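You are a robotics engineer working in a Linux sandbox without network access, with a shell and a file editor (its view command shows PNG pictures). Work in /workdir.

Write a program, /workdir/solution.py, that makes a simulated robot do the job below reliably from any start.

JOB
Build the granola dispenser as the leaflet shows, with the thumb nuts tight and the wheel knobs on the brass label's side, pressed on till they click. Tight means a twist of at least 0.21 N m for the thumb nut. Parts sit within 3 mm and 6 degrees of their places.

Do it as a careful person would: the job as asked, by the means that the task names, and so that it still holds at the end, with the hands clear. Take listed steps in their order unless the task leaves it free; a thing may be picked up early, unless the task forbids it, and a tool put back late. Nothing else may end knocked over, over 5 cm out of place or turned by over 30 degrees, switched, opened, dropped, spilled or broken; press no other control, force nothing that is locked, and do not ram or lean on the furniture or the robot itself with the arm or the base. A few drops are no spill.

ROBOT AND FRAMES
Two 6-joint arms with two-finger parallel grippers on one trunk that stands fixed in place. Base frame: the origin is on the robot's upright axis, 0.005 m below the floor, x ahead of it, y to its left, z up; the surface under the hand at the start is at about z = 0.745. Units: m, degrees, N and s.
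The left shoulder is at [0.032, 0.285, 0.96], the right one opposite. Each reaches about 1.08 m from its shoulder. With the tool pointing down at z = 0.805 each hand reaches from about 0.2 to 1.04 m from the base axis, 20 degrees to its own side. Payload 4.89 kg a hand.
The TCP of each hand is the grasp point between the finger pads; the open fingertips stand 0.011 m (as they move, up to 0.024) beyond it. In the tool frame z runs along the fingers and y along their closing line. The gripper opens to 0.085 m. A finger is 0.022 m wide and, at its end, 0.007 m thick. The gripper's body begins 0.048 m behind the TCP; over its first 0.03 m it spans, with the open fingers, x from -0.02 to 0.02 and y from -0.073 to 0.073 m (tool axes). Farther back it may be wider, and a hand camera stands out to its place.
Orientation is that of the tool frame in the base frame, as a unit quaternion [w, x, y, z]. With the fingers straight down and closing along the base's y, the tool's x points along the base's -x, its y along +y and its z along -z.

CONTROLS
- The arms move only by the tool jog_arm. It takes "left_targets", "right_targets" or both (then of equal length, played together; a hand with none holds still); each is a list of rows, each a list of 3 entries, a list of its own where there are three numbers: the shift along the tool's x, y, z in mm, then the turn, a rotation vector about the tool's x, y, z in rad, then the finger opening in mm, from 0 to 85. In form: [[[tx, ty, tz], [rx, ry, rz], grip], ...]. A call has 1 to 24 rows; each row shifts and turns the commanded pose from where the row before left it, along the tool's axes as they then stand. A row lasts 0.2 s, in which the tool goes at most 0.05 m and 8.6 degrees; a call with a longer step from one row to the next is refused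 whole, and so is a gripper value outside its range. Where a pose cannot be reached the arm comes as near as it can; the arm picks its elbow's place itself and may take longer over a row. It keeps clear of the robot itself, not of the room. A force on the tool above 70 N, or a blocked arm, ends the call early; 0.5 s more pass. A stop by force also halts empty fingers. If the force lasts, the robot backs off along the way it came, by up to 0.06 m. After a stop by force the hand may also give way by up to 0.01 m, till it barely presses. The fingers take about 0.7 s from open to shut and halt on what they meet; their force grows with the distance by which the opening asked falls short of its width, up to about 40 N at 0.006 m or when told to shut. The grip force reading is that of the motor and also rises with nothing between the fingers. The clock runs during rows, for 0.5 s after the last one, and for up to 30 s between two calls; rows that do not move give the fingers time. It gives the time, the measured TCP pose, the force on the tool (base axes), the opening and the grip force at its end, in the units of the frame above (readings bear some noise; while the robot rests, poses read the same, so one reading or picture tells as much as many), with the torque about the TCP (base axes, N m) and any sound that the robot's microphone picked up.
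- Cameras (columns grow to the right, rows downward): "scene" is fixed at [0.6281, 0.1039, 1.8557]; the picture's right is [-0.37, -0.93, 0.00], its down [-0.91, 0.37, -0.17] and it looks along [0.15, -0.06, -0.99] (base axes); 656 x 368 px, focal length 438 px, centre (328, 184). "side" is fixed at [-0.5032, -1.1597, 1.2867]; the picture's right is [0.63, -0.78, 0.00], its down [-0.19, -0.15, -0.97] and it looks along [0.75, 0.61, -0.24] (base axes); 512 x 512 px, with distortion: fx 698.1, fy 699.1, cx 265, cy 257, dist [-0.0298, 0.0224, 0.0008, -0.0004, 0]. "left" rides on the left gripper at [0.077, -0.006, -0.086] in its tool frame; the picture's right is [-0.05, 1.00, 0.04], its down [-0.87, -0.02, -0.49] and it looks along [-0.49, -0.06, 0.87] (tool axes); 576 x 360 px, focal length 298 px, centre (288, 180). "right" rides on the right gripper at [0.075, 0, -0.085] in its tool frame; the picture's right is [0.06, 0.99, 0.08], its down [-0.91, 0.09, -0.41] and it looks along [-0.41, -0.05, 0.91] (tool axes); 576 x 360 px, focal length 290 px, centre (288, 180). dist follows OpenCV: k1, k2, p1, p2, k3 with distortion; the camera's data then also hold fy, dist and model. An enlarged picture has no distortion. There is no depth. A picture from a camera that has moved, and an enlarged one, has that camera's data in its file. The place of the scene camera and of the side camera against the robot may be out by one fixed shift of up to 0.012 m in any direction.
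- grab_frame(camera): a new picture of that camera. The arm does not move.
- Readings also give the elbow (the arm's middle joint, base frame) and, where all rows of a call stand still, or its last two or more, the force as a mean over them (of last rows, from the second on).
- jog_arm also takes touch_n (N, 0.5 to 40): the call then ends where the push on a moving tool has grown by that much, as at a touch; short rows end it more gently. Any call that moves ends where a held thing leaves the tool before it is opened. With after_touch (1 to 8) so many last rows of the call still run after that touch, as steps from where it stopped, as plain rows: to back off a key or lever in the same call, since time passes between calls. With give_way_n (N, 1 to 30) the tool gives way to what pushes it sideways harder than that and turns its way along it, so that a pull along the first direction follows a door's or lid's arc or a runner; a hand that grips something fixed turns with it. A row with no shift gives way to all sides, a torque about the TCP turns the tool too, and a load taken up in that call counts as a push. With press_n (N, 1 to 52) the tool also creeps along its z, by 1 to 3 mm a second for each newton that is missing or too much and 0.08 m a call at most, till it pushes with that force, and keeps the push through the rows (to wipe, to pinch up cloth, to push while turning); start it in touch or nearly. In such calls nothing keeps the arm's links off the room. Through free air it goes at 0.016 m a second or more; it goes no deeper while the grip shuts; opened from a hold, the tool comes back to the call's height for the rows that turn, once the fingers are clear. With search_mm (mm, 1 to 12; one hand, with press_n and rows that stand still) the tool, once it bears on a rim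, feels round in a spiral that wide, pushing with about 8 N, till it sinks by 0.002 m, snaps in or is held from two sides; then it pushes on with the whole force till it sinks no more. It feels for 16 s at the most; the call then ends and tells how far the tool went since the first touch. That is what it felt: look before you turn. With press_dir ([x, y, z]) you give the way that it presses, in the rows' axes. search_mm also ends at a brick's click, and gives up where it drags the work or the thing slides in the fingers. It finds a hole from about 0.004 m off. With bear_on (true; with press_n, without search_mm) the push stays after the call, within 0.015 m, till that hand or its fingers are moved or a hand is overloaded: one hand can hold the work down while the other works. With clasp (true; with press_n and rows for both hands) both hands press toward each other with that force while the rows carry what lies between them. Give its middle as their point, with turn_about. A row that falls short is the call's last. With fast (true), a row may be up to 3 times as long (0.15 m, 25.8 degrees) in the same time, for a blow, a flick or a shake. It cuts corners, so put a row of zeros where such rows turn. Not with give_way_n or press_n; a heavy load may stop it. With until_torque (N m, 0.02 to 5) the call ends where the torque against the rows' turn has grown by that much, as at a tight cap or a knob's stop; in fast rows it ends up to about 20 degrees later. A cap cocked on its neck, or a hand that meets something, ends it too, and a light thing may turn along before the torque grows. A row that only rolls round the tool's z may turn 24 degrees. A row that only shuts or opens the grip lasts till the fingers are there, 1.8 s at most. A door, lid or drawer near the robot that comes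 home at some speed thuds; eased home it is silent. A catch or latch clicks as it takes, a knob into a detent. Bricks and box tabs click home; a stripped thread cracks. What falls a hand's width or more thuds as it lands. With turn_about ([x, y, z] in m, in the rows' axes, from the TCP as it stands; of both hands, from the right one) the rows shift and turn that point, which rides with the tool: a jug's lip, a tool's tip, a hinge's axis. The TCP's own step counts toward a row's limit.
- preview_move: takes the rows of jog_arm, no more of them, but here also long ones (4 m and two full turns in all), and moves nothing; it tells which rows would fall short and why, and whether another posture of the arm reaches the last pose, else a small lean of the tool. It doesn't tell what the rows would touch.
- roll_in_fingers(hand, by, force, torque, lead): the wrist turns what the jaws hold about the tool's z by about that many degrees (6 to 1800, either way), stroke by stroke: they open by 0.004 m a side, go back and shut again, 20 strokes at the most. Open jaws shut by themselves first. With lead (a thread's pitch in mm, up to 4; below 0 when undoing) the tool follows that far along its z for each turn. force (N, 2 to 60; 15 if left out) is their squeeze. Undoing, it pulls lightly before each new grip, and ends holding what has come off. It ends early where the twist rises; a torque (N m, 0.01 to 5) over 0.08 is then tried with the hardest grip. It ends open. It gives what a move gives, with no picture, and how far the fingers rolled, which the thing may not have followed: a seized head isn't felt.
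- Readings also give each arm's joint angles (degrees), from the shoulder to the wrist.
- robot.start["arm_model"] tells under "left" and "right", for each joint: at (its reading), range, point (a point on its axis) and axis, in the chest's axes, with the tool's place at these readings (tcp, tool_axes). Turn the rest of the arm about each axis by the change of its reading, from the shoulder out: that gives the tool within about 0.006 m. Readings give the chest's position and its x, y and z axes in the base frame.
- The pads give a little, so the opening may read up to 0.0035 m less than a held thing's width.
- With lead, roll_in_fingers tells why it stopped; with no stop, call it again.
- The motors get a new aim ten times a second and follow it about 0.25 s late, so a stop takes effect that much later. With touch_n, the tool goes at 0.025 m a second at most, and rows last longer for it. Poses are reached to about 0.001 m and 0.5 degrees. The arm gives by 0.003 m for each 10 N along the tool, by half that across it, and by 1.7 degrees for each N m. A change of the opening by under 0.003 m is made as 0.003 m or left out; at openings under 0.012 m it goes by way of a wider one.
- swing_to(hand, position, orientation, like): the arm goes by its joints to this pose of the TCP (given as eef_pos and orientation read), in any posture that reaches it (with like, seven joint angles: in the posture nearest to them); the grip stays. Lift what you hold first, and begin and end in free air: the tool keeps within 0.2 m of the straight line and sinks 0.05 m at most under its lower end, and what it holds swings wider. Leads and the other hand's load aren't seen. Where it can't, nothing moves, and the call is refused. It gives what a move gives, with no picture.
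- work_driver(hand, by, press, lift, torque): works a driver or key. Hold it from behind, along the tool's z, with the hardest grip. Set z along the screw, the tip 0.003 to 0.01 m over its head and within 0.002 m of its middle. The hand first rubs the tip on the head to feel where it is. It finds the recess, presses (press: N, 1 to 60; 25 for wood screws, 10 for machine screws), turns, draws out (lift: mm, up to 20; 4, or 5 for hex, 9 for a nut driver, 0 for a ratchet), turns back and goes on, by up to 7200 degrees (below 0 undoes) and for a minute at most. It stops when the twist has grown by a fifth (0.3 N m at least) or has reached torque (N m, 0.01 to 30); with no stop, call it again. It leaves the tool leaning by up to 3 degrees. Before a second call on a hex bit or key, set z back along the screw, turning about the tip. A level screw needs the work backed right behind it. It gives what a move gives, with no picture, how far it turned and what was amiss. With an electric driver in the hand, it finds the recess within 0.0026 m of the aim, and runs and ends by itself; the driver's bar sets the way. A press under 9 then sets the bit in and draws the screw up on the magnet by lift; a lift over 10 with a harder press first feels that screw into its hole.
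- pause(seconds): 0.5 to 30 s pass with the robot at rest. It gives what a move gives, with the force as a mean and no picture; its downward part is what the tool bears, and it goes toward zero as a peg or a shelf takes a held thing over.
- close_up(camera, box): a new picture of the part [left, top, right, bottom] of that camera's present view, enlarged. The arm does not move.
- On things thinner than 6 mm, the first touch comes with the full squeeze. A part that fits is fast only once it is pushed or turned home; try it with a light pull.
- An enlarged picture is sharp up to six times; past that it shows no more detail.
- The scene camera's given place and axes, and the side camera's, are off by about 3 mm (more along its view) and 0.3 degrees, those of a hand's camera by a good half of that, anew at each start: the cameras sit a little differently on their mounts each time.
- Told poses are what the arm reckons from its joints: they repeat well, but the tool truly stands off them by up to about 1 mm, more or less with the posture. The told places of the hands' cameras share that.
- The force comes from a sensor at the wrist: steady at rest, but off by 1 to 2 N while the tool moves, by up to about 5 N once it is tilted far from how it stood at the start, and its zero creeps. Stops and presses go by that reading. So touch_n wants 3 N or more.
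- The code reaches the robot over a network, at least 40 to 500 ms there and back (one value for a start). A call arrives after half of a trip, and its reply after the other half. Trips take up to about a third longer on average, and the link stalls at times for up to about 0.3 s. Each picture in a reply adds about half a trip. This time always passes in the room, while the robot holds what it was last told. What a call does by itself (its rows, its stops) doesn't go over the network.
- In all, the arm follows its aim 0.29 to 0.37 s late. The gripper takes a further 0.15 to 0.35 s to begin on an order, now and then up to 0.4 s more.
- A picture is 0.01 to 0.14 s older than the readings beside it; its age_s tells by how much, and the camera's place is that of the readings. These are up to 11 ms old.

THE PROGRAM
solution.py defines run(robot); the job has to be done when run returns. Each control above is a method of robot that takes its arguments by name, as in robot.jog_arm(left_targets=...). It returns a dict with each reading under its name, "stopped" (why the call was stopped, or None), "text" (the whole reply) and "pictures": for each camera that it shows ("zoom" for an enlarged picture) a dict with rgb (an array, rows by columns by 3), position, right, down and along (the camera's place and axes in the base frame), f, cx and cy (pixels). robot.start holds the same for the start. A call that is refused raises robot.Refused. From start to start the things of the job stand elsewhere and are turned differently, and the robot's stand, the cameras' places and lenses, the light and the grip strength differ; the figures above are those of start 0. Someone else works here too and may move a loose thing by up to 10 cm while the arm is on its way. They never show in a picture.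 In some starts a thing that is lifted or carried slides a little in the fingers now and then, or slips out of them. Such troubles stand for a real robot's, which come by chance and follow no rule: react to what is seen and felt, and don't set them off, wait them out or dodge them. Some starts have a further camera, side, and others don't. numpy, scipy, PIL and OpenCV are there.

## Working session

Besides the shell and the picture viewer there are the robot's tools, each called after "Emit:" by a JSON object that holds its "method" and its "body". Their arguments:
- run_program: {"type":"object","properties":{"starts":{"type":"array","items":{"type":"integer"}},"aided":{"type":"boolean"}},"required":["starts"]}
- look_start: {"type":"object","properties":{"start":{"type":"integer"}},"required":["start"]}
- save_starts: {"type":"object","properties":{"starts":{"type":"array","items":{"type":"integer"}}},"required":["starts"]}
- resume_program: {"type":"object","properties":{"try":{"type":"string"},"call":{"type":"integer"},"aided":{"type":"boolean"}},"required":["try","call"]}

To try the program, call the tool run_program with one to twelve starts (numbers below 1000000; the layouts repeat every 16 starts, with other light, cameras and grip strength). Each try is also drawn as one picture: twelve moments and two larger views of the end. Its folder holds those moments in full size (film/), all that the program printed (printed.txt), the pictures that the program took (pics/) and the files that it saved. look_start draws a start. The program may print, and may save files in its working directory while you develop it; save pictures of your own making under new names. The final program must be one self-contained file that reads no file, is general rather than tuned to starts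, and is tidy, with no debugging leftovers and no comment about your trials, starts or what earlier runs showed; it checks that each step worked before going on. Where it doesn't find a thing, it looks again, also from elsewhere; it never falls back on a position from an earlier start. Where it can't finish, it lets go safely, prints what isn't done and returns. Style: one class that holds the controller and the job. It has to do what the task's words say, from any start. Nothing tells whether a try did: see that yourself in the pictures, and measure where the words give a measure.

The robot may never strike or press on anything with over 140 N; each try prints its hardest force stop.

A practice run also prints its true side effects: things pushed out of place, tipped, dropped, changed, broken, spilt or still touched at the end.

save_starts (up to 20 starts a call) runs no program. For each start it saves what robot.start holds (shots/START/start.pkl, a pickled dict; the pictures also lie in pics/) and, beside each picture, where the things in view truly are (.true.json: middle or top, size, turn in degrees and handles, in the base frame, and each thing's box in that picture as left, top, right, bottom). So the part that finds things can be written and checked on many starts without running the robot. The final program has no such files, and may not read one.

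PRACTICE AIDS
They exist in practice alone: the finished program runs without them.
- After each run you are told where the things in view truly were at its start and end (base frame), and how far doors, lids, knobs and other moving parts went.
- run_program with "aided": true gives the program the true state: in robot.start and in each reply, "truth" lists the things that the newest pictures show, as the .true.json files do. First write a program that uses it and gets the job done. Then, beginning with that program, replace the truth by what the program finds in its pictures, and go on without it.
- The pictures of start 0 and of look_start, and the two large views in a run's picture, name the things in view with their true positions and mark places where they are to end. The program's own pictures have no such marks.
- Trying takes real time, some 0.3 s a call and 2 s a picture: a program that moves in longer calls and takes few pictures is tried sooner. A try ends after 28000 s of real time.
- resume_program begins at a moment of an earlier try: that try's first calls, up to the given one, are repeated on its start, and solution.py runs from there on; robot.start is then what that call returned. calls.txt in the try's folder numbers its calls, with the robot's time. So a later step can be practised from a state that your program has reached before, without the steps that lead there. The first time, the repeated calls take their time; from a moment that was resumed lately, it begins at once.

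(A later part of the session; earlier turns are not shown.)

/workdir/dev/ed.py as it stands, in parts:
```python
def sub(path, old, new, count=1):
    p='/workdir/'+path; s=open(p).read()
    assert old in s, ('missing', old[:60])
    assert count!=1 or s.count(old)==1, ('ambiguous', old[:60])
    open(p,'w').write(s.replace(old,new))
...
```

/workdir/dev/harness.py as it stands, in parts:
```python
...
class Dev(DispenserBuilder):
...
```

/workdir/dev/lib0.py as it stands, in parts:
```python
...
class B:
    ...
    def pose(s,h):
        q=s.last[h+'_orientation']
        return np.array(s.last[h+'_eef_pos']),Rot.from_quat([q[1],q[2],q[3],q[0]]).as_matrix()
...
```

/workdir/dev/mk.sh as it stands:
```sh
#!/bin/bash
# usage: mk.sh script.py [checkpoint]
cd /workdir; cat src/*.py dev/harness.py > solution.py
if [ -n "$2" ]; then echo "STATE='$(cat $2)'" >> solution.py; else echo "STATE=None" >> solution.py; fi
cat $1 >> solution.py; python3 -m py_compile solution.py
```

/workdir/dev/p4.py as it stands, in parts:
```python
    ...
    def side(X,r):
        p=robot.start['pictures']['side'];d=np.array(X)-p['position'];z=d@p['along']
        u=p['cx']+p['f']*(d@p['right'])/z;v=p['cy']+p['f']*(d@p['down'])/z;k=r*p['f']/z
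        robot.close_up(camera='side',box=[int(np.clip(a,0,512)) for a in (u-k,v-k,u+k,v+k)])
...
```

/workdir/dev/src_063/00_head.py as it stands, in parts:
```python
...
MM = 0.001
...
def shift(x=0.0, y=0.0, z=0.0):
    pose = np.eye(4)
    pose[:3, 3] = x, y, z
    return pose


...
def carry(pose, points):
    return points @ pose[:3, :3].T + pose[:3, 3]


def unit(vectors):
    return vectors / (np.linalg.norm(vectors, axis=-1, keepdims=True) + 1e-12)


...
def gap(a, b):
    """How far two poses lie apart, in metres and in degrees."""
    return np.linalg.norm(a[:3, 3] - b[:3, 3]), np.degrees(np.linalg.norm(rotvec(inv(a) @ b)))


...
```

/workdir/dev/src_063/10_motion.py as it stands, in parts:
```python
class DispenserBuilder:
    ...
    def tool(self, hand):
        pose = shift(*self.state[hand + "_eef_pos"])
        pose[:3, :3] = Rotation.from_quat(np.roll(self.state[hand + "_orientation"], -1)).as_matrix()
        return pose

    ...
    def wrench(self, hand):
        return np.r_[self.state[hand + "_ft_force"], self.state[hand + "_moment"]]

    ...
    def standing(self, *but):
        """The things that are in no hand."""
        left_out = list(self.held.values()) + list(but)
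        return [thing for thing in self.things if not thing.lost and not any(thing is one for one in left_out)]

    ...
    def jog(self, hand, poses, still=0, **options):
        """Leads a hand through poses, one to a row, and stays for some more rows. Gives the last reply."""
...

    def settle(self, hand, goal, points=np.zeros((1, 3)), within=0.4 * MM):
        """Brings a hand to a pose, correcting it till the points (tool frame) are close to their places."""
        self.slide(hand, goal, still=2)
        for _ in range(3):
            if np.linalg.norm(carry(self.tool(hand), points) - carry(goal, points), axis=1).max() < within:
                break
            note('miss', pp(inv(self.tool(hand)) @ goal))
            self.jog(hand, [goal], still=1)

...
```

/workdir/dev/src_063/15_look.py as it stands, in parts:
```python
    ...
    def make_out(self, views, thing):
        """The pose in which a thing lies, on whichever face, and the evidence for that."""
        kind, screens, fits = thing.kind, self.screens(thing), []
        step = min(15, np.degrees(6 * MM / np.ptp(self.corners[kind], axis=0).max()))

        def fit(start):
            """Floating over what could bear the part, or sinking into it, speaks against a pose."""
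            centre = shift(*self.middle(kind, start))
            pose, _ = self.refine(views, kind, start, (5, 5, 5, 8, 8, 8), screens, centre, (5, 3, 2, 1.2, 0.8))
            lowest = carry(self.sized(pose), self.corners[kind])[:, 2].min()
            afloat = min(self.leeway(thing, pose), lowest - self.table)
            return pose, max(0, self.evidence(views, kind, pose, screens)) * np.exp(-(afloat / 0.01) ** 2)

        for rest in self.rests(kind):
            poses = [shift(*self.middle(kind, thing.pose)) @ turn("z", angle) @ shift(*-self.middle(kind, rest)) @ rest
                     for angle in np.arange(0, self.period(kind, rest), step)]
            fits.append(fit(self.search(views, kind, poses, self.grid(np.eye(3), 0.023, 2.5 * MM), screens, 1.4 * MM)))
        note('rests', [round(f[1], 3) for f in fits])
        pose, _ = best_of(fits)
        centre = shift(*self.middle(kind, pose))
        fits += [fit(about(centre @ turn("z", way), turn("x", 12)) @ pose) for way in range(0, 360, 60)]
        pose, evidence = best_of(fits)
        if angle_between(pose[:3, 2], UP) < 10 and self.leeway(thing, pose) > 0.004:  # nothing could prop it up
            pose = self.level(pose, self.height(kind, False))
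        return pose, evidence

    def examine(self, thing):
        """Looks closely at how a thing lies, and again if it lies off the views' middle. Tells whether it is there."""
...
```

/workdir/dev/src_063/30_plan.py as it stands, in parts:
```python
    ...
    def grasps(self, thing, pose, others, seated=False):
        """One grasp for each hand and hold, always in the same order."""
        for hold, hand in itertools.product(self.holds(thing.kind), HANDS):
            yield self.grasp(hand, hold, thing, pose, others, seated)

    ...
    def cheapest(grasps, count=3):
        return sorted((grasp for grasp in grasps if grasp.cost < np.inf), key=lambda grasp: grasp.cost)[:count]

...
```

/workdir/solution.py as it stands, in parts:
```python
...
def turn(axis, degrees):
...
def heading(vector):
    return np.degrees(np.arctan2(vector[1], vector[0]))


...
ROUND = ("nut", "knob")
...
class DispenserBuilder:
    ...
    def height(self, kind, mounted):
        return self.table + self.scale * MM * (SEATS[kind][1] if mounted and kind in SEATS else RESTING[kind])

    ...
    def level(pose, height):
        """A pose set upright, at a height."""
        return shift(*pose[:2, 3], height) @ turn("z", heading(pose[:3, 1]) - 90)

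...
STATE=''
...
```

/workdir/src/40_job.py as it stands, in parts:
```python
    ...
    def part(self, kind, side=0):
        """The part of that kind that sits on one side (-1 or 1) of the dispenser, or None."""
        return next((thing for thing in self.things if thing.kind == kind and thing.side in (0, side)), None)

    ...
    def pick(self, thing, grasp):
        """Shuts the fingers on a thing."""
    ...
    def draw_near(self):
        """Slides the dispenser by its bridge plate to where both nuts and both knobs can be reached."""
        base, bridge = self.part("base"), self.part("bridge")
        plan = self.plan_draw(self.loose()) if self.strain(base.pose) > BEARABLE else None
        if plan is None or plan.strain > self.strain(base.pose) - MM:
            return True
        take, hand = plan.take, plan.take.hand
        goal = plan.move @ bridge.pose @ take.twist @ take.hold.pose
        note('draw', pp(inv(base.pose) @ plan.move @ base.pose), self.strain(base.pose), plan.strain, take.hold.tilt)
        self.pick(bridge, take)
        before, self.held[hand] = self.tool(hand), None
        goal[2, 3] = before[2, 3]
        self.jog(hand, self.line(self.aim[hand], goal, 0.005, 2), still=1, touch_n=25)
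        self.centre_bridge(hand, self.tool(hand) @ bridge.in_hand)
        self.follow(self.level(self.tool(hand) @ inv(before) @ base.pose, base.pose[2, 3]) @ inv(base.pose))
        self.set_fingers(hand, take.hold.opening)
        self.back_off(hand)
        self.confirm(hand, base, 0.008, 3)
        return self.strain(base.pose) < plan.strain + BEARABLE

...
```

```bash
cd /workdir && cat > dev/c3.py <<'E'
def run(robot):
    d = Dev(robot, STATE); b = d.part('bridge'); P = builtins.print
    take = d.cheapest(d.grasps(b, b.pose, d.standing(b)), 1)[0]; h = take.hand
    d.pick(b, take); d.held[h] = None; O = b.pose.copy(); T0 = d.tool(h); F0 = d.wrench(h); P(d.scale)
    def at(): return (d.tool(h) - T0)[:3, 3] @ O[:3, :2] * 1000
    def f(): return (d.wrench(h) - F0)[:3] @ O[:3, :2]
    for ax in (0, 1, 0, 1):
        ends = []
        for s in (1, -1):
            out = []
            for i in range(12):
                d.jog(h, [shift(*s * 0.7 * MM * O[:3, ax]) @ d.aim[h]], still=2); out.append(f'{at()[ax]:.1f}/{f()[ax]:.0f}')
                if -s * f()[ax] > 4: break
            P(ax, s, *out, 'other', at()[1 - ax].round(1)); ends.append(d.tool(h)[:3, 3])
        goal = shift(*np.mean(ends, 0) - T0[:3, 3]) @ T0; out = []
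        for i in range(10):
            d.jog(h, [goal], still=1); out.append(round(gap(d.tool(h), goal)[0] * 1000, 1))
            if out[-1] < 0.35: break
        P('   ', *out, at().round(1))
E
dev/mk.sh dev/c3.py runs/063_start151/ck_0116.txt
```

```text
(no output)
```

Emit:
{"method": "resume_program", "body": {"try": "063_start151", "call": 116}}

```text
start 151: the program ran to its end; ended at 308 s after 78 calls; force stops 0; side effects: gd bridge is still touched; picture: runs/067_start151/film.png
truly, at the start (base frame, m): granola dispenser base middle [0.817, 0.15, 0.799], turned -79.0 degrees; bridge plate middle [0.654, 0.105, 0.752], turned -69.0 degrees; crumb dish middle [0.616, 0.385, 0.755], turned -31.0 degrees; granola chute middle [0.782, 0.493, 0.784], turned -138.0 degrees; portion wheel middle [0.722, 0.387, 0.766], turned -79.0 degrees; granola hopper middle [0.905, 0.315, 0.804], turned -46.0 degrees; hopper lid middle [0.733, 0.611, 0.76], turned -89.0 degrees; crumb dish middle [0.916, -0.095, 0.755], turned 155.0 degrees; granola chute middle [0.998, -0.163, 0.784], turned 51.0 degrees; portion wheel middle [0.88, -0.242, 0.766], turned -110.0 degrees; granola hopper middle [1.055, 0.011, 0.804], turned -159.0 degrees; hopper lid middle [1.013, 0.197, 0.76], turned -24.0 degrees; thumb nut middle [0.803, 0.383, 0.755], turned 105.0 degrees; wheel knob middle [0.817, -0.259, 0.759], turned 179.0 degrees; thumb nut middle [0.587, 0.46, 0.755], turned -120.0 degrees; wheel knob middle [0.797, -0.084, 0.759], turned 73.0 degrees
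truly, at the end (base frame, m): granola dispenser base middle [0.817, 0.15, 0.799], turned -79.0 degrees; bridge plate middle [0.818, 0.151, 0.833], turned -79.0 degrees; crumb dish middle [0.827, 0.103, 0.77], turned -79.0 degrees; granola chute middle [0.782, 0.493, 0.784], turned -138.0 degrees; portion wheel middle [0.722, 0.387, 0.766], turned -79.0 degrees; granola hopper middle [0.905, 0.315, 0.804], turned -46.0 degrees; hopper lid middle [0.733, 0.611, 0.76], turned -89.0 degrees; crumb dish middle [0.809, 0.199, 0.77], turned 101.0 degrees; granola chute middle [0.998, -0.163, 0.784], turned 51.0 degrees; portion wheel middle [0.88, -0.242, 0.766], turned -110.0 degrees; granola hopper middle [1.055, 0.011, 0.804], turned -159.0 degrees; hopper lid middle [1.013, 0.197, 0.76], turned -24.0 degrees; thumb nut middle [0.803, 0.383, 0.755], turned 105.0 degrees; wheel knob middle [0.817, -0.259, 0.759], turned 179.0 degrees; thumb nut middle [0.587, 0.46, 0.755], turned -120.0 degrees; wheel knob middle [0.797, -0.084, 0.759], turned 73.0 degrees
0.9547802488854938
0 1 0.8/-2 0.9/-2 1.3/-4 1.3/-7 other 0.5
0 -1 1.3/-4 1.3/-1 1.3/-0 0.5/0 -0.4/2 -0.4/2 -0.4/4 -0.4/6 other 0.1
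    0.9 0.9 0.9 0.8 0.9 0.9 0.3 [0.6 0.2]
1 1 0.2/-3 0.2/-6 other 0.6
1 -1 0.2/-3 0.2/-4 0.1/-1 0.2/-1 -0.9/1 -1.2/2 -1.2/5 other 0.7
    0.9 0.7 0.7 0.5 0.5 0.5 1.1 0.6 0.6 0.7 [ 0.2 -1. ]
0 1 0.9/-1 1.1/-1 1.1/-6 other -0.0
0 -1 1.2/-3 1.2/-1 0.4/-0 -0.1/2 -0.1/3 -0.1/6 other -0.7
    0.7 0.7 0.7 0.7 0.5 0.4 0.4 0.8 0.3 [ 0.6 -0.2]
1 1 0.3/-2 0.3/-2 0.3/-3 0.4/-8 other 0.3
1 -1 0.4/-7 0.4/-4 0.3/-0 -0.7/0 -0.7/0 -1.2/1 -1.2/5 other 0.6
    0.5 0.5 0.6 0.4 0.3 [ 0.1 -0.3]
```

```bash
cd /workdir && cp dev/src_063/40_job.py dev/src_063/05_shapes.py src/ && python3 - <<'E'
exec(open('dev/ed.py').read())
sub('src/40_job.py','''still=1, touch_n=25)
''','''still=1, touch_n=25)
        # Easing back takes the bridge off its studs, so that the play of the parts on it doesn't add up to one side.
        self.settle(hand, shift(*-MM * unit((goal - before)[:3, 3])) @ self.tool(hand), tries=12)
''')
sub('src/10_motion.py','''within=0.4 * MM):''','''within=0.4 * MM, tries=3):''')
sub('src/10_motion.py','''        for _ in range(3):
            if np.linalg.norm(carry(self.tool''','''        for _ in range(tries):
            if np.linalg.norm(carry(self.tool''')
E
diff -r dev/src_063 src | grep '^[<>]' | cut -c1-130; awk 'length>120 && !/^ *note\(/ {print FILENAME": "FNR}' src/*.py; W=170 dev/ctx.sh 065_start160 "no arm can bring" 14 3 2 | grep -v "jog_arm\|close_up\|^[0-9]* {" | cut -c1-150; grep -n "examined\|move over\|plan cost.*nut" runs/065_start160/log.txt | cut -c1-130
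```

```text
<     def settle(self, hand, goal, points=np.zeros((1, 3)), within=0.4 * MM):
>     def settle(self, hand, goal, points=np.zeros((1, 3)), within=0.4 * MM, tries=3):
<         for _ in range(3):
>         for _ in range(tries):
>         # Easing back takes the bridge off its studs, so that the play of the parts on it doesn't add up to one side.
>         self.settle(hand, shift(*-MM * unit((goal - before)[:3, 3])) @ self.tool(hand), tries=12)
   # fit nut [205] share 0.66 [657.0 -270.2 759.4 | 179.79 1.02 -179.80]
   # look nut moved [-0.1 -0.2 -0.5 | -0.00 0.00 -0.03]
   # width 0.0276 0.02816064314106996
209 pause {seconds: 0.5} 421.9 
   # rests [np.float64(0.0), np.float64(0.014), np.float64(0.211), np.float64(0.0)]
   # examined nut 0.219 3 [610.8 -301.9 757.4 | 90.61 -5.81 88.82]
   # Trying again: no arm can bring a nut to its place.
   # spot nut 0.28
   # rests [np.float64(0.0), np.float64(0.0), np.float64(0.193), np.float64(0.0)]
   # examined nut 0.194 3 [610.7 -302.0 757.8 | 90.31 6.28 88.68]
   # Trying again: no arm can bring a nut to its place.
   # spot nut 0.28
300:   # plan cost 3.14 right tilt 0 w 0.028 nut direct True
345:   # examined nut 0.187 3 [657.1 -270.3 758.6 | -179.79 -1.03 0.12]
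346:   # plan cost 18.82 right tilt 45 w 0.028 nut direct False
347:   # move over nut 18.82 right tilt 45
371:   # examined nut 0.219 3 [610.8 -301.9 757.4 | 90.61 -5.81 88.82]
401:   # examined nut 0.194 3 [610.7 -302.0 757.8 | 90.31 6.28 88.68]
431:   # examined nut 0.202 3 [610.7 -302.2 757.7 | 90.36 -11.97 88.75]
432:   # plan cost 14.52 right tilt 30 w 0.028 nut direct False
433:   # move over nut 14.52 right tilt 30
457:   # examined nut 0.208 3 [605.0 -297.5 745.6 | 0.00 0.00 -0.02]
465:   # examined nut 0.229 3 [605.5 -297.2 745.6 | 0.00 0.00 -84.76]
466:   # plan cost 1.94 right tilt 0 w 0.028 nut direct True
518:   # plan cost 3.13 left tilt 0 w 0.028 nut direct True
561:   # examined nut 0.183 3 [828.3 305.7 745.6 | 0.00 0.00 -96.58]
562:   # plan cost 1.94 left tilt 0 w 0.028 nut direct True
```

```bash
cd /workdir && python3 - <<'E'
exec(open('dev/ed.py').read())
sub('src/15_look.py','''            pose = self.level(pose, self.height(kind, False))
''','''            pose = self.level(pose, self.height(kind, False))
        elif kind in ROUND:  # its turn about its own axis is free, and is chosen so that the fingers close level
            pose = pose @ turn("z", heading(pose[2, :2]))
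''')
E
rm -rf dev/src_068; cp -r src dev/src_068; dev/final.sh && cp solution.py dev/final_068.py && awk 'length>120' solution.py | wc -l; diff dev/final_064.py solution.py | grep -c '^>'
```

```text
  1852  12679 104372 solution.py
0
6
```

Emit:
{"method": "run_program", "body": {"starts": [170,171,172,173,174,175,176,177,178,179,181,182]}}

```text
start 170: the program ran to its end; ended at 1389 s after 460 calls; force stops 0; side effects: none; picture: runs/068_start170/film.png
truly, at the start (base frame, m): granola dispenser base middle [0.825, 0.025, 0.785], turned -100.0 degrees; bridge plate middle [0.661, 0.004, 0.739], turned -75.0 degrees; crumb dish middle [0.68, 0.233, 0.742], turned -85.0 degrees; granola chute middle [0.947, 0.197, 0.77], turned 153.0 degrees; portion wheel middle [0.945, -0.197, 0.752], turned 66.0 degrees; granola hopper middle [0.855, 0.375, 0.79], turned 167.0 degrees; hopper lid middle [0.642, 0.362, 0.747], turned 11.0 degrees; crumb dish middle [0.744, -0.186, 0.742], turned -88.0 degrees; granola chute middle [1.082, -0.308, 0.77], turned 63.0 degrees; portion wheel middle [0.824, -0.324, 0.752], turned -69.0 degrees; granola hopper middle [1.066, -0.146, 0.79], turned 153.0 degrees; hopper lid middle [0.977, 0.0, 0.747], turned -75.0 degrees; thumb nut middle [0.72, 0.467, 0.741], turned 51.0 degrees; wheel knob middle [0.773, 0.325, 0.745], turned 43.0 degrees; thumb nut middle [0.74, -0.35, 0.741], turned 145.0 degrees; wheel knob middle [0.804, -0.389, 0.745], turned -67.0 degrees
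truly, at the end (base frame, m): granola dispenser base middle [0.825, 0.025, 0.785], turned -100.0 degrees; bridge plate middle [0.825, 0.025, 0.818], turned -100.0 degrees; crumb dish middle [0.834, 0.073, 0.757], turned -100.0 degrees; granola chute middle [0.834, 0.072, 0.838], turned 80.0 degrees; portion wheel middle [0.81, -0.022, 0.847], turned -100.0 degrees; granola hopper middle [0.818, -0.023, 0.918], turned 79.0 degrees; hopper lid middle [0.834, 0.073, 0.98], turned 80.0 degrees; crumb dish middle [0.816, -0.022, 0.757], turned -100.0 degrees; granola chute middle [0.817, -0.022, 0.838], turned 80.0 degrees; portion wheel middle [0.827, 0.073, 0.847], turned -101.0 degrees; granola hopper middle [0.835, 0.072, 0.918], turned -100.0 degrees; hopper lid middle [0.818, -0.023, 0.98], turned -101.0 degrees; thumb nut middle [0.847, 0.142, 0.83], turned -153.0 degrees; wheel knob middle [0.778, -0.016, 0.847], turned 78.0 degrees; thumb nut middle [0.804, -0.092, 0.83], turned -20.0 degrees; wheel knob middle [0.795, 0.079, 0.847], turned 80.0 degrees
The dispenser is built.

start 171: the program ran to its end; ended at 1185 s after 453 calls; force stops 0; side effects: none; picture: runs/068_start171/film.png
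truly, at the start (base frame, m): granola dispenser base middle [0.818, 0.09, 0.783], turned -92.0 degrees; bridge plate middle [0.649, 0.192, 0.736], turned 109.0 degrees; crumb dish middle [0.663, 0.527, 0.739], turned 79.0 degrees; granola chute middle [0.958, 0.205, 0.768], turned -53.0 degrees; portion wheel middle [0.69, 0.435, 0.749], turned -61.0 degrees; granola hopper middle [0.805, 0.576, 0.789], turned 53.0 degrees; hopper lid middle [0.805, -0.27, 0.744], turned -165.0 degrees; crumb dish middle [0.803, -0.13, 0.739], turned -133.0 degrees; granola chute middle [1.024, 0.025, 0.768], turned 176.0 degrees; portion wheel middle [0.853, 0.377, 0.749], turned 33.0 degrees; granola hopper middle [0.976, -0.274, 0.789], turned -142.0 degrees; hopper lid middle [0.971, 0.12, 0.744], turned -154.0 degrees; thumb nut middle [0.738, 0.275, 0.738], turned -145.0 degrees; wheel knob middle [0.569, 0.445, 0.742], turned 137.0 degrees; thumb nut middle [0.861, -0.32, 0.738], turned 89.0 degrees; wheel knob middle [0.696, -0.269, 0.742], turned -81.0 degrees
truly, at the end (base frame, m): granola dispenser base middle [0.814, 0.088, 0.783], turned -92.0 degrees; bridge plate middle [0.815, 0.089, 0.819], turned 88.0 degrees; crumb dish middle [0.816, 0.139, 0.754], turned -92.0 degrees; granola chute middle [0.814, 0.039, 0.839], turned -92.0 degrees; portion wheel middle [0.806, 0.039, 0.849], turned -92.0 degrees; granola hopper middle [0.815, 0.138, 0.923], turned -92.0 degrees; hopper lid middle [0.816, 0.137, 0.988], turned -92.0 degrees; crumb dish middle [0.813, 0.037, 0.754], turned 88.0 degrees; granola chute middle [0.816, 0.138, 0.839], turned 88.0 degrees; portion wheel middle [0.808, 0.139, 0.849], turned -91.0 degrees; granola hopper middle [0.814, 0.038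, 0.923], turned -91.0 degrees; hopper lid middle [0.814, 0.038, 0.988], turned -91.0 degrees; thumb nut middle [0.818, 0.212, 0.831], turned 160.0 degrees; wheel knob middle [0.774, 0.14, 0.849], turned 89.0 degrees; thumb nut middle [0.811, -0.037, 0.831], turned 77.0 degrees; wheel knob middle [0.772, 0.04, 0.849], turned 88.0 degrees
The dispenser is built.

start 172: the program ran to its end; ended at 1618 s after 570 calls; force stops 0; side effects: none; picture: runs/068_start172/film.png
truly, at the start (base frame, m): granola dispenser base middle [0.816, -0.201, 0.78], turned -8.0 degrees; bridge plate middle [0.624, -0.156, 0.735], turned -92.0 degrees; crumb dish middle [0.685, 0.148, 0.738], turned 17.0 degrees; granola chute middle [0.917, 0.183, 0.766], turned 174.0 degrees; portion wheel middle [0.732, 0.276, 0.748], turned -72.0 degrees; granola hopper middle [0.927, 0.06, 0.785], turned -26.0 degrees; hopper lid middle [1.017, -0.085, 0.743], turned 9.0 degrees; crumb dish middle [0.797, -0.007, 0.738], turned 40.0 degrees; granola chute middle [0.707, -0.574, 0.766], turned 179.0 degrees; portion wheel middle [0.87, -0.452, 0.748], turned -62.0 degrees; granola hopper middle [0.871, -0.579, 0.785], turned -151.0 degrees; hopper lid middle [0.77, -0.383, 0.743], turned -96.0 degrees; thumb nut middle [0.657, -0.401, 0.737], turned -86.0 degrees; wheel knob middle [0.607, -0.633, 0.741], turned 52.0 degrees; thumb nut middle [0.662, 0.034, 0.737], turned -146.0 degrees; wheel knob middle [0.758, 0.363, 0.741], turned 139.0 degrees
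truly, at the end (base frame, m): granola dispenser base middle [0.79, -0.201, 0.78], turned -8.0 degrees; bridge plate middle [0.791, -0.201, 0.813], turned 172.0 degrees; crumb dish middle [0.837, -0.208, 0.753], turned -8.0 degrees; granola chute middle [0.744, -0.195, 0.833], turned 172.0 degrees; portion wheel middle [0.743, -0.202, 0.842], turned -8.0 degrees; granola hopper middle [0.744, -0.195, 0.913], turned -8.0 degrees; hopper lid middle [0.744, -0.195, 0.974], turned -8.0 degrees; crumb dish middle [0.742, -0.194, 0.753], turned -8.0 degrees; granola chute middle [0.838, -0.208, 0.833], turned 172.0 degrees; portion wheel middle [0.836, -0.215, 0.842], turned -8.0 degrees; granola hopper middle [0.838, -0.208, 0.913], turned 171.0 degrees; hopper lid middle [0.838, -0.208, 0.974], turned -9.0 degrees; thumb nut middle [0.673, -0.184, 0.825], turned 46.0 degrees; wheel knob middle [0.832, -0.247, 0.842], turned 172.0 degrees; thumb nut middle [0.907, -0.218, 0.825], turned -46.0 degrees; wheel knob middle [0.738, -0.234, 0.842], turned -8.0 degrees
Trying again: the bridge slipped out of the fingers.
Trying again: the nut slipped out of the fingers.
The dispenser is built.

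start 173: the program ran to its end; ended at 1472 s after 537 calls; force stops 0; side effects: none; picture: runs/068_start173/film.png
truly, at the start (base frame, m): granola dispenser base middle [0.907, 0.144, 0.79], turned 17.0 degrees; bridge plate middle [0.665, 0.142, 0.744], turned -73.0 degrees; crumb dish middle [0.596, 0.449, 0.747], turned -73.0 degrees; granola chute middle [0.874, 0.616, 0.776], turned 160.0 degrees; portion wheel middle [0.786, 0.531, 0.757], turned -109.0 degrees; granola hopper middle [0.861, 0.428, 0.796], turned -85.0 degrees; hopper lid middle [0.768, 0.273, 0.752], turned -162.0 degrees; crumb dish middle [0.736, -0.053, 0.747], turned 161.0 degrees; granola chute middle [1.072, -0.11, 0.776], turned 37.0 degrees; portion wheel middle [1.001, -0.101, 0.757], turned -32.0 degrees; granola hopper middle [0.934, -0.033, 0.796], turned 17.0 degrees; hopper lid middle [0.956, -0.264, 0.752], turned -15.0 degrees; thumb nut middle [0.658, 0.572, 0.746], turned -15.0 degrees; wheel knob middle [0.748, 0.431, 0.751], turned -106.0 degrees; thumb nut middle [0.772, -0.242, 0.746], turned -116.0 degrees; wheel knob middle [0.785, -0.355, 0.751], turned -72.0 degrees
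truly, at the end (base frame, m): granola dispenser base middle [0.776, 0.129, 0.79], turned 8.0 degrees; bridge plate middle [0.777, 0.13, 0.824], turned 8.0 degrees; crumb dish middle [0.727, 0.123, 0.762], turned -172.0 degrees; granola chute middle [0.825, 0.136, 0.844], turned 8.0 degrees; portion wheel middle [0.826, 0.129, 0.854], turned 8.0 degrees; granola hopper middle [0.825, 0.136, 0.925], turned -172.0 degrees; hopper lid middle [0.728, 0.124, 0.988], turned -172.0 degrees; crumb dish middle [0.824, 0.137, 0.762], turned -172.0 degrees; granola chute middle [0.728, 0.124, 0.844], turned 8.0 degrees; portion wheel middle [0.729, 0.116, 0.854], turned 8.0 degrees; granola hopper middle [0.727, 0.124, 0.925], turned 8.0 degrees; hopper lid middle [0.824, 0.136, 0.988], turned 8.0 degrees; thumb nut middle [0.895, 0.147, 0.836], turned 36.0 degrees; wheel knob middle [0.734, 0.084, 0.854], turned -172.0 degrees; thumb nut middle [0.657, 0.113, 0.836], turned -150.0 degrees; wheel knob middle [0.831, 0.096, 0.854], turned -171.0 degrees
Trying again: the fingers missed the wheel.
The dispenser is built.

start 174: the program ran to its end; ended at 1510 s after 521 calls; force stops 0; side effects: none; picture: runs/068_start174/film.png
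truly, at the start (base frame, m): granola dispenser base middle [0.908, 0.148, 0.785], turned 168.0 degrees; bridge plate middle [0.662, 0.089, 0.738], turned -85.0 degrees; crumb dish middle [0.806, 0.306, 0.741], turned -81.0 degrees; granola chute middle [0.901, 0.338, 0.77], turned 55.0 degrees; portion wheel middle [0.614, 0.418, 0.751], turned -87.0 degrees; granola hopper middle [0.857, 0.465, 0.791], turned -117.0 degrees; hopper lid middle [0.595, 0.525, 0.746], turned 45.0 degrees; crumb dish middle [0.757, -0.319, 0.741], turned 152.0 degrees; granola chute middle [0.891, -0.336, 0.77], turned 176.0 degrees; portion wheel middle [0.812, -0.146, 0.751], turned -33.0 degrees; granola hopper middle [1.058, -0.173, 0.791], turned 77.0 degrees; hopper lid middle [0.696, -0.139, 0.746], turned 174.0 degrees; thumb nut middle [0.723, -0.239, 0.74], turned -122.0 degrees; wheel knob middle [0.66, 0.287, 0.745], turned -14.0 degrees; thumb nut middle [0.807, 0.572, 0.74], turned -173.0 degrees; wheel knob middle [0.771, -0.061, 0.745], turned -179.0 degrees
truly, at the end (base frame, m): granola dispenser base middle [0.76, 0.162, 0.785], turned 168.0 degrees; bridge plate middle [0.76, 0.16, 0.82], turned -12.0 degrees; crumb dish middle [0.809, 0.15, 0.756], turned 168.0 degrees; granola chute middle [0.712, 0.171, 0.841], turned -12.0 degrees; portion wheel middle [0.81, 0.156, 0.85], turned 168.0 degrees; granola hopper middle [0.809, 0.149, 0.924], turned 168.0 degrees; hopper lid middle [0.711, 0.171, 0.989], turned 168.0 degrees; crumb dish middle [0.711, 0.172, 0.756], turned 168.0 degrees; granola chute middle [0.809, 0.149, 0.841], turned 168.0 degrees; portion wheel middle [0.714, 0.179, 0.85], turned 167.0 degrees; granola hopper middle [0.711, 0.171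, 0.924], turned 168.0 degrees; hopper lid middle [0.809, 0.148, 0.989], turned 168.0 degrees; thumb nut middle [0.639, 0.187, 0.832], turned -132.0 degrees; wheel knob middle [0.818, 0.19, 0.85], turned 168.0 degrees; thumb nut middle [0.881, 0.135, 0.832], turned 112.0 degrees; wheel knob middle [0.721, 0.212, 0.85], turned -12.0 degrees
The dispenser is built.

start 175: the program ran to its end; ended at 1482 s after 518 calls; force stops 0; side effects: none; picture: runs/068_start175/film.png
truly, at the start (base frame, m): granola dispenser base middle [0.817, -0.075, 0.792], turned -94.0 degrees; bridge plate middle [0.642, -0.092, 0.744], turned -96.0 degrees; crumb dish middle [0.725, 0.233, 0.747], turned 106.0 degrees; granola chute middle [0.784, 0.358, 0.777], turned -100.0 degrees; portion wheel middle [0.873, 0.268, 0.758], turned -131.0 degrees; granola hopper middle [0.953, 0.161, 0.798], turned -16.0 degrees; hopper lid middle [0.834, 0.161, 0.752], turned -117.0 degrees; crumb dish middle [0.713, -0.621, 0.747], turned -164.0 degrees; granola chute middle [1.038, -0.267, 0.777], turned -10.0 degrees; portion wheel middle [0.865, -0.459, 0.758], turned -71.0 degrees; granola hopper middle [0.966, -0.18, 0.798], turned 124.0 degrees; hopper lid middle [0.75, -0.304, 0.752], turned 27.0 degrees; thumb nut middle [0.746, 0.145, 0.746], turned 62.0 degrees; wheel knob middle [0.9, 0.335, 0.751], turned -94.0 degrees; thumb nut middle [0.66, -0.426, 0.746], turned 164.0 degrees; wheel knob middle [0.659, -0.375, 0.751], turned 102.0 degrees
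truly, at the end (base frame, m): granola dispenser base middle [0.806, -0.085, 0.792], turned -94.0 degrees; bridge plate middle [0.807, -0.085, 0.828], turned -94.0 degrees; crumb dish middle [0.811, -0.035, 0.763], turned -94.0 degrees; granola chute middle [0.811, -0.035, 0.849], turned -94.0 degrees; portion wheel middle [0.796, -0.135, 0.858], turned -94.0 degrees; granola hopper middle [0.81, -0.034, 0.934], turned -94.0 degrees; hopper lid middle [0.804, -0.137, 0.999], turned -94.0 degrees; crumb dish middle [0.804, -0.136, 0.763], turned -94.0 degrees; granola chute middle [0.803, -0.136, 0.849], turned 86.0 degrees; portion wheel middle [0.803, -0.034, 0.858], turned -94.0 degrees; granola hopper middle [0.804, -0.137, 0.934], turned -94.0 degrees; hopper lid middle [0.81, -0.034, 0.999], turned 86.0 degrees; thumb nut middle [0.816, 0.04, 0.84], turned -175.0 degrees; wheel knob middle [0.769, -0.032, 0.858], turned -83.0 degrees; thumb nut middle [0.798, -0.211, 0.84], turned -15.0 degrees; wheel knob middle [0.761, -0.133, 0.858], turned 86.0 degrees
Trying again: the fingers missed the dish.
The dispenser is built.

start 176: the program ran to its end; ended at 1410 s after 507 calls; force stops 0; side effects: none; picture: runs/068_start176/film.png
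truly, at the start (base frame, m): granola dispenser base middle [0.87, -0.112, 0.795], turned 166.0 degrees; bridge plate middle [0.654, -0.132, 0.75], turned -108.0 degrees; crumb dish middle [0.775, 0.146, 0.753], turned -113.0 degrees; granola chute middle [1.089, 0.274, 0.781], turned 21.0 degrees; portion wheel middle [0.838, 0.241, 0.763], turned -118.0 degrees; granola hopper middle [1.011, 0.121, 0.8], turned 37.0 degrees; hopper lid middle [0.801, -0.488, 0.758], turned -43.0 degrees; crumb dish middle [0.752, -0.276, 0.753], turned -79.0 degrees; granola chute middle [0.572, -0.447, 0.781], turned -141.0 degrees; portion wheel middle [0.871, 0.126, 0.763], turned 168.0 degrees; granola hopper middle [0.671, -0.525, 0.8], turned 70.0 degrees; hopper lid middle [1.001, -0.276, 0.758], turned 178.0 degrees; thumb nut middle [0.912, 0.335, 0.752], turned -67.0 degrees; wheel knob middle [0.775, 0.23, 0.756], turned 77.0 degrees; thumb nut middle [0.571, -0.356, 0.752], turned -83.0 degrees; wheel knob middle [0.899, -0.498, 0.756], turned 172.0 degrees
truly, at the end (base frame, m): granola dispenser base middle [0.768, -0.126, 0.795], turned 175.0 degrees; bridge plate middle [0.767, -0.127, 0.829], turned 175.0 degrees; crumb dish middle [0.816, -0.131, 0.768], turned 176.0 degrees; granola chute middle [0.72, -0.123, 0.848], turned -5.0 degrees; portion wheel middle [0.721, -0.116, 0.857], turned 175.0 degrees; granola hopper middle [0.72, -0.124, 0.928], turned -4.0 degrees; hopper lid middle [0.817, -0.132, 0.99], turned -5.0 degrees; crumb dish middle [0.72, -0.123, 0.768], turned -5.0 degrees; granola chute middle [0.816, -0.131, 0.848], turned -5.0 degrees; portion wheel middle [0.817, -0.124, 0.858], turned 175.0 degrees; granola hopper middle [0.816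, -0.131, 0.928], turned 175.0 degrees; hopper lid middle [0.72, -0.124, 0.99], turned 176.0 degrees; thumb nut middle [0.65, -0.117, 0.84], turned 14.0 degrees; wheel knob middle [0.723, -0.084, 0.857], turned 176.0 degrees; thumb nut middle [0.886, -0.136, 0.84], turned 59.0 degrees; wheel knob middle [0.819, -0.091, 0.857], turned 175.0 degrees
Trying again: the wheel slipped out of the fingers.
The dispenser is built.

start 177: the program ran to its end; ended at 2901 s after 1029 calls; force stops 0; side effects: none; picture: runs/068_start177/film.png
truly, at the start (base frame, m): granola dispenser base middle [0.883, -0.054, 0.793], turned -105.0 degrees; bridge plate middle [0.74, -0.011, 0.746], turned 73.0 degrees; crumb dish middle [0.903, 0.182, 0.749], turned 18.0 degrees; granola chute middle [0.961, 0.373, 0.778], turned 135.0 degrees; portion wheel middle [0.775, 0.384, 0.76], turned -125.0 degrees; granola hopper middle [0.97, 0.277, 0.799], turned 101.0 degrees; hopper lid middle [0.747, 0.476, 0.754], turned -83.0 degrees; crumb dish middle [0.651, -0.442, 0.749], turned -64.0 degrees; granola chute middle [0.904, -0.311, 0.778], turned 43.0 degrees; portion wheel middle [0.741, -0.352, 0.76], turned -100.0 degrees; granola hopper middle [1.063, -0.117, 0.799], turned 60.0 degrees; hopper lid middle [0.797, -0.458, 0.754], turned 103.0 degrees; thumb nut middle [0.935, 0.444, 0.748], turned -5.0 degrees; wheel knob middle [0.743, 0.166, 0.753], turned -108.0 degrees; thumb nut middle [0.801, -0.289, 0.748], turned 1.0 degrees; wheel knob middle [0.698, -0.301, 0.753], turned -33.0 degrees
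truly, at the end (base frame, m): granola dispenser base middle [0.796, -0.083, 0.793], turned -105.0 degrees; bridge plate middle [0.797, -0.084, 0.828], turned 75.0 degrees; crumb dish middle [0.784, -0.132, 0.765], turned -105.0 degrees; granola chute middle [0.784, -0.132, 0.849], turned 75.0 degrees; portion wheel middle [0.807, -0.035, 0.897], turned -104.0 degrees; granola hopper middle [0.97, 0.277, 0.799], turned 101.0 degrees; hopper lid middle [0.747, 0.476, 0.754], turned -83.0 degrees; crumb dish middle [0.81, -0.035, 0.765], turned 75.0 degrees; granola chute middle [0.81, -0.036, 0.849], turned 75.0 degrees; portion wheel middle [0.776, -0.13, 0.858], turned -105.0 degrees; granola hopper middle [1.063, -0.117, 0.799], turned 60.0 degrees; hopper lid middle [0.797, -0.458, 0.754], turned 103.0 degrees; thumb nut middle [0.829, 0.036, 0.84], turned -60.0 degrees; wheel knob middle [0.743, 0.166, 0.753], turned -108.0 degrees; thumb nut middle [0.765, -0.202, 0.84], turned -57.0 degrees; wheel knob middle [0.659, -0.319, 0.753], turned 15.0 degrees
Trying again: the fingers missed the dish.
Trying again: the wheel lies the other way round.
Trying again: the knob doesn't go in.
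Trying again: the knob doesn't go in.
Trying again: the knob doesn't go in.
Not done: first knob, second knob, making ready for the hopper, first hopper, second hopper, first lid, second lid.

start 178: the program ran to its end; ended at 1738 s after 710 calls; force stops 0; side effects: none; picture: runs/068_start178/film.png
truly, at the start (base frame, m): granola dispenser base middle [0.904, 0.167, 0.795], turned 76.0 degrees; bridge plate middle [0.667, 0.039, 0.748], turned -62.0 degrees; crumb dish middle [0.615, 0.279, 0.751], turned 0.0 degrees; granola chute middle [0.849, 0.526, 0.78], turned 75.0 degrees; portion wheel middle [0.724, 0.598, 0.762], turned -152.0 degrees; granola hopper middle [0.586, 0.504, 0.8], turned 112.0 degrees; hopper lid middle [0.993, -0.147, 0.756], turned 4.0 degrees; crumb dish middle [0.807, -0.031, 0.751], turned 106.0 degrees; granola chute middle [0.717, -0.327, 0.78], turned -118.0 degrees; portion wheel middle [0.751, -0.173, 0.762], turned -95.0 degrees; granola hopper middle [0.891, -0.336, 0.8], turned 109.0 degrees; hopper lid middle [0.708, 0.465, 0.756], turned -1.0 degrees; thumb nut middle [0.914, -0.048, 0.751], turned 29.0 degrees; wheel knob middle [0.663, 0.403, 0.755], turned 154.0 degrees; thumb nut middle [0.679, -0.25, 0.751], turned 20.0 degrees; wheel knob middle [0.743, 0.14, 0.755], turned 38.0 degrees
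truly, at the end (base frame, m): granola dispenser base middle [0.786, 0.224, 0.795], turned 142.0 degrees; bridge plate middle [0.786, 0.224, 0.829], turned 142.0 degrees; crumb dish middle [0.747, 0.254, 0.767], turned 142.0 degrees; granola chute middle [0.748, 0.254, 0.85], turned 142.0 degrees; portion wheel middle [0.753, 0.26, 0.859], turned 142.0 degrees; granola hopper middle [0.748, 0.254, 0.932], turned -38.0 degrees; hopper lid middle [0.825, 0.193, 0.995], turned -38.0 degrees; crumb dish middle [0.825, 0.193, 0.767], turned -38.0 degrees; granola chute middle [0.825, 0.194, 0.85], turned -38.0 degrees; portion wheel middle [0.83, 0.199, 0.859], turned 142.0 degrees; granola hopper middle [0.825, 0.193, 0.932], turned 142.0 degrees; hopper lid middle [0.748, 0.254, 0.995], turned -38.0 degrees; thumb nut middle [0.882, 0.149, 0.841], turned -65.0 degrees; wheel knob middle [0.774, 0.286, 0.859], turned 142.0 degrees; thumb nut middle [0.69, 0.299, 0.841], turned 37.0 degrees; wheel knob middle [0.851, 0.226, 0.859], turned -38.0 degrees
Trying again: the dish slipped out of the fingers.
Trying again: the nut slipped out of the fingers.
Trying again: the hopper doesn't go in.
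Trying again: the lid slipped out of the fingers.
The dispenser is built.

start 179: the program ran to its end; ended at 1442 s after 511 calls; force stops 0; side effects: none; picture: runs/068_start179/film.png
truly, at the start (base frame, m): granola dispenser base middle [0.941, -0.336, 0.786], turned 0.0 degrees; bridge plate middle [0.721, -0.189, 0.738], turned -100.0 degrees; crumb dish middle [0.742, 0.03, 0.741], turned -24.0 degrees; granola chute middle [0.964, -0.19, 0.771], turned -5.0 degrees; portion wheel middle [0.917, 0.089, 0.752], turned -128.0 degrees; granola hopper middle [0.919, -0.087, 0.792], turned -159.0 degrees; hopper lid middle [0.907, 0.225, 0.747], turned -25.0 degrees; crumb dish middle [0.635, -0.518, 0.741], turned -147.0 degrees; granola chute middle [0.586, -0.637, 0.771], turned 87.0 degrees; portion wheel middle [0.72, -0.617, 0.752], turned -72.0 degrees; granola hopper middle [0.935, -0.629, 0.792], turned -68.0 degrees; hopper lid middle [0.785, -0.508, 0.747], turned 18.0 degrees; thumb nut middle [0.818, 0.024, 0.741], turned -55.0 degrees; wheel knob middle [0.727, -0.675, 0.745], turned -124.0 degrees; thumb nut middle [0.934, -0.762, 0.741], turned 49.0 degrees; wheel knob middle [0.825, -0.058, 0.745], turned -71.0 degrees
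truly, at the end (base frame, m): granola dispenser base middle [0.794, -0.336, 0.786], turned 0.0 degrees; bridge plate middle [0.795, -0.336, 0.822], turned -180.0 degrees; crumb dish middle [0.845, -0.335, 0.757], turned 0.0 degrees; granola chute middle [0.845, -0.336, 0.842], turned 0.0 degrees; portion wheel middle [0.744, -0.344, 0.852], turned 0.0 degrees; granola hopper middle [0.845, -0.336, 0.927], turned -180.0 degrees; hopper lid middle [0.745, -0.336, 0.992], turned -180.0 degrees; crumb dish middle [0.743, -0.335, 0.757], turned -180.0 degrees; granola chute middle [0.745, -0.336, 0.842], turned -180.0 degrees; portion wheel middle [0.845, -0.344, 0.852], turned 1.0 degrees; granola hopper middle [0.745, -0.336, 0.927], turned 0.0 degrees; hopper lid middle [0.846, -0.336, 0.992], turned 0.0 degrees; thumb nut middle [0.919, -0.335, 0.834], turned 110.0 degrees; wheel knob middle [0.744, -0.378, 0.852], turned -180.0 degrees; thumb nut middle [0.669, -0.336, 0.834], turned -101.0 degrees; wheel knob middle [0.845, -0.378, 0.852], turned -179.0 degrees
Trying again: the fingers missed the bridge.
The dispenser is built.

start 181: the program ran to its end; ended at 1511 s after 525 calls; force stops 0; side effects: none; picture: runs/068_start181/film.png
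truly, at the start (base frame, m): granola dispenser base middle [0.84, 0.025, 0.786], turned -64.0 degrees; bridge plate middle [0.667, 0.006, 0.738], turned -84.0 degrees; crumb dish middle [0.776, 0.292, 0.741], turned -3.0 degrees; granola chute middle [0.684, 0.207, 0.77], turned 75.0 degrees; portion wheel middle [0.7, 0.529, 0.752], turned 131.0 degrees; granola hopper middle [0.909, 0.28, 0.791], turned 122.0 degrees; hopper lid middle [0.652, 0.372, 0.746], turned 131.0 degrees; crumb dish middle [0.98, -0.229, 0.741], turned 97.0 degrees; granola chute middle [1.036, -0.351, 0.77], turned 160.0 degrees; portion wheel middle [0.813, -0.305, 0.752], turned -85.0 degrees; granola hopper middle [0.982, 0.064, 0.791], turned 49.0 degrees; hopper lid middle [0.802, -0.22, 0.746], turned -75.0 degrees; thumb nut middle [0.586, 0.292, 0.74], turned 110.0 degrees; wheel knob middle [0.659, -0.298, 0.745], turned -88.0 degrees; thumb nut middle [0.583, 0.226, 0.74], turned -51.0 degrees; wheel knob middle [0.739, -0.424, 0.745], turned 169.0 degrees
truly, at the end (base frame, m): granola dispenser base middle [0.785, 0.01, 0.786], turned -64.0 degrees; bridge plate middle [0.785, 0.011, 0.821], turned -64.0 degrees; crumb dish middle [0.808, -0.034, 0.757], turned -64.0 degrees; granola chute middle [0.808, -0.034, 0.841], turned 116.0 degrees; portion wheel middle [0.757, 0.052, 0.851], turned -64.0 degrees; granola hopper middle [0.808, -0.034, 0.925], turned 116.0 degrees; hopper lid middle [0.808, -0.033, 0.989], turned 116.0 degrees; crumb dish middle [0.764, 0.055, 0.757], turned -64.0 degrees; granola chute middle [0.764, 0.056, 0.841], turned -64.0 degrees; portion wheel middle [0.801, -0.037, 0.851], turned -64.0 degrees; granola hopper middle [0.763, 0.056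, 0.925], turned -64.0 degrees; hopper lid middle [0.763, 0.056, 0.989], turned -64.0 degrees; thumb nut middle [0.84, -0.101, 0.833], turned 64.0 degrees; wheel knob middle [0.77, -0.052, 0.851], turned 116.0 degrees; thumb nut middle [0.731, 0.122, 0.833], turned -83.0 degrees; wheel knob middle [0.726, 0.037, 0.851], turned -64.0 degrees
Trying again: the fingers missed the dish.
The dispenser is built.

start 182: the program ran to its end; ended at 1464 s after 536 calls; force stops 0; side effects: none; picture: runs/068_start182/film.png
truly, at the start (base frame, m): granola dispenser base middle [0.924, 0.031, 0.801], turned 176.0 degrees; bridge plate middle [0.68, 0.022, 0.755], turned -103.0 degrees; crumb dish middle [0.767, 0.47, 0.758], turned 63.0 degrees; granola chute middle [0.634, 0.418, 0.786], turned -124.0 degrees; portion wheel middle [0.74, 0.339, 0.768], turned -109.0 degrees; granola hopper middle [0.892, 0.251, 0.807], turned 10.0 degrees; hopper lid middle [0.757, 0.245, 0.763], turned -150.0 degrees; crumb dish middle [0.695, -0.312, 0.758], turned 31.0 degrees; granola chute middle [0.844, -0.438, 0.786], turned 81.0 degrees; portion wheel middle [0.787, -0.266, 0.768], turned -93.0 degrees; granola hopper middle [1.055, -0.187, 0.807], turned -64.0 degrees; hopper lid middle [0.914, -0.183, 0.763], turned -165.0 degrees; thumb nut middle [0.675, 0.505, 0.757], turned -177.0 degrees; wheel knob middle [0.66, -0.207, 0.761], turned 106.0 degrees; thumb nut middle [0.923, 0.408, 0.757], turned -61.0 degrees; wheel knob middle [0.642, -0.524, 0.761], turned 46.0 degrees
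truly, at the end (base frame, m): granola dispenser base middle [0.75, 0.102, 0.801], turned 175.0 degrees; bridge plate middle [0.751, 0.102, 0.835], turned 175.0 degrees; crumb dish middle [0.799, 0.097, 0.773], turned -5.0 degrees; granola chute middle [0.8, 0.098, 0.855], turned 175.0 degrees; portion wheel middle [0.703, 0.114, 0.865], turned 175.0 degrees; granola hopper middle [0.8, 0.098, 0.937], turned -5.0 degrees; hopper lid middle [0.702, 0.108, 1.0], turned 175.0 degrees; crumb dish middle [0.701, 0.106, 0.773], turned -5.0 degrees; granola chute middle [0.702, 0.107, 0.855], turned 175.0 degrees; portion wheel middle [0.801, 0.106, 0.865], turned 175.0 degrees; granola hopper middle [0.702, 0.107, 0.937], turned -5.0 degrees; hopper lid middle [0.801, 0.098, 1.0], turned 175.0 degrees; thumb nut middle [0.871, 0.092, 0.847], turned 5.0 degrees; wheel knob middle [0.803, 0.139, 0.865], turned 175.0 degrees; thumb nut middle [0.63, 0.112, 0.847], turned 119.0 degrees; wheel knob middle [0.706, 0.148, 0.865], turned -5.0 degrees
Trying again: the fingers missed the knob.
The dispenser is built.
```

```bash
cd /workdir && cmp solution.py dev/final_068.py && echo same && wc -l solution.py src/*.py && ls runs | tail -20 && ls runs/068_start177 && cat runs/068_start177/printed.txt | head -40
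```

```text
same
  1852 solution.py
   187 src/00_head.py
    89 src/03_arm.py
   117 src/05_shapes.py
   218 src/10_motion.py
   259 src/15_look.py
    94 src/20_fit.py
   255 src/25_survey.py
   187 src/30_plan.py
   468 src/40_job.py
  3726 total
065_start158
065_start160
065_start161
065_start162
065_start165
065_start167
066_start151
067_start151
068_start170
068_start171
068_start172
068_start173
068_start174
068_start175
068_start176
068_start177
068_start178
068_start179
068_start181
068_start182
calls.txt
film
film.png
pics
printed.txt
solution.py
Trying again: the fingers missed the dish.
Trying again: the wheel lies the other way round.
Trying again: the knob doesn't go in.
Trying again: the knob doesn't go in.
Trying again: the knob doesn't go in.
Not done: first knob, second knob, making ready for the hopper, first hopper, second hopper, first lid, second lid.
```

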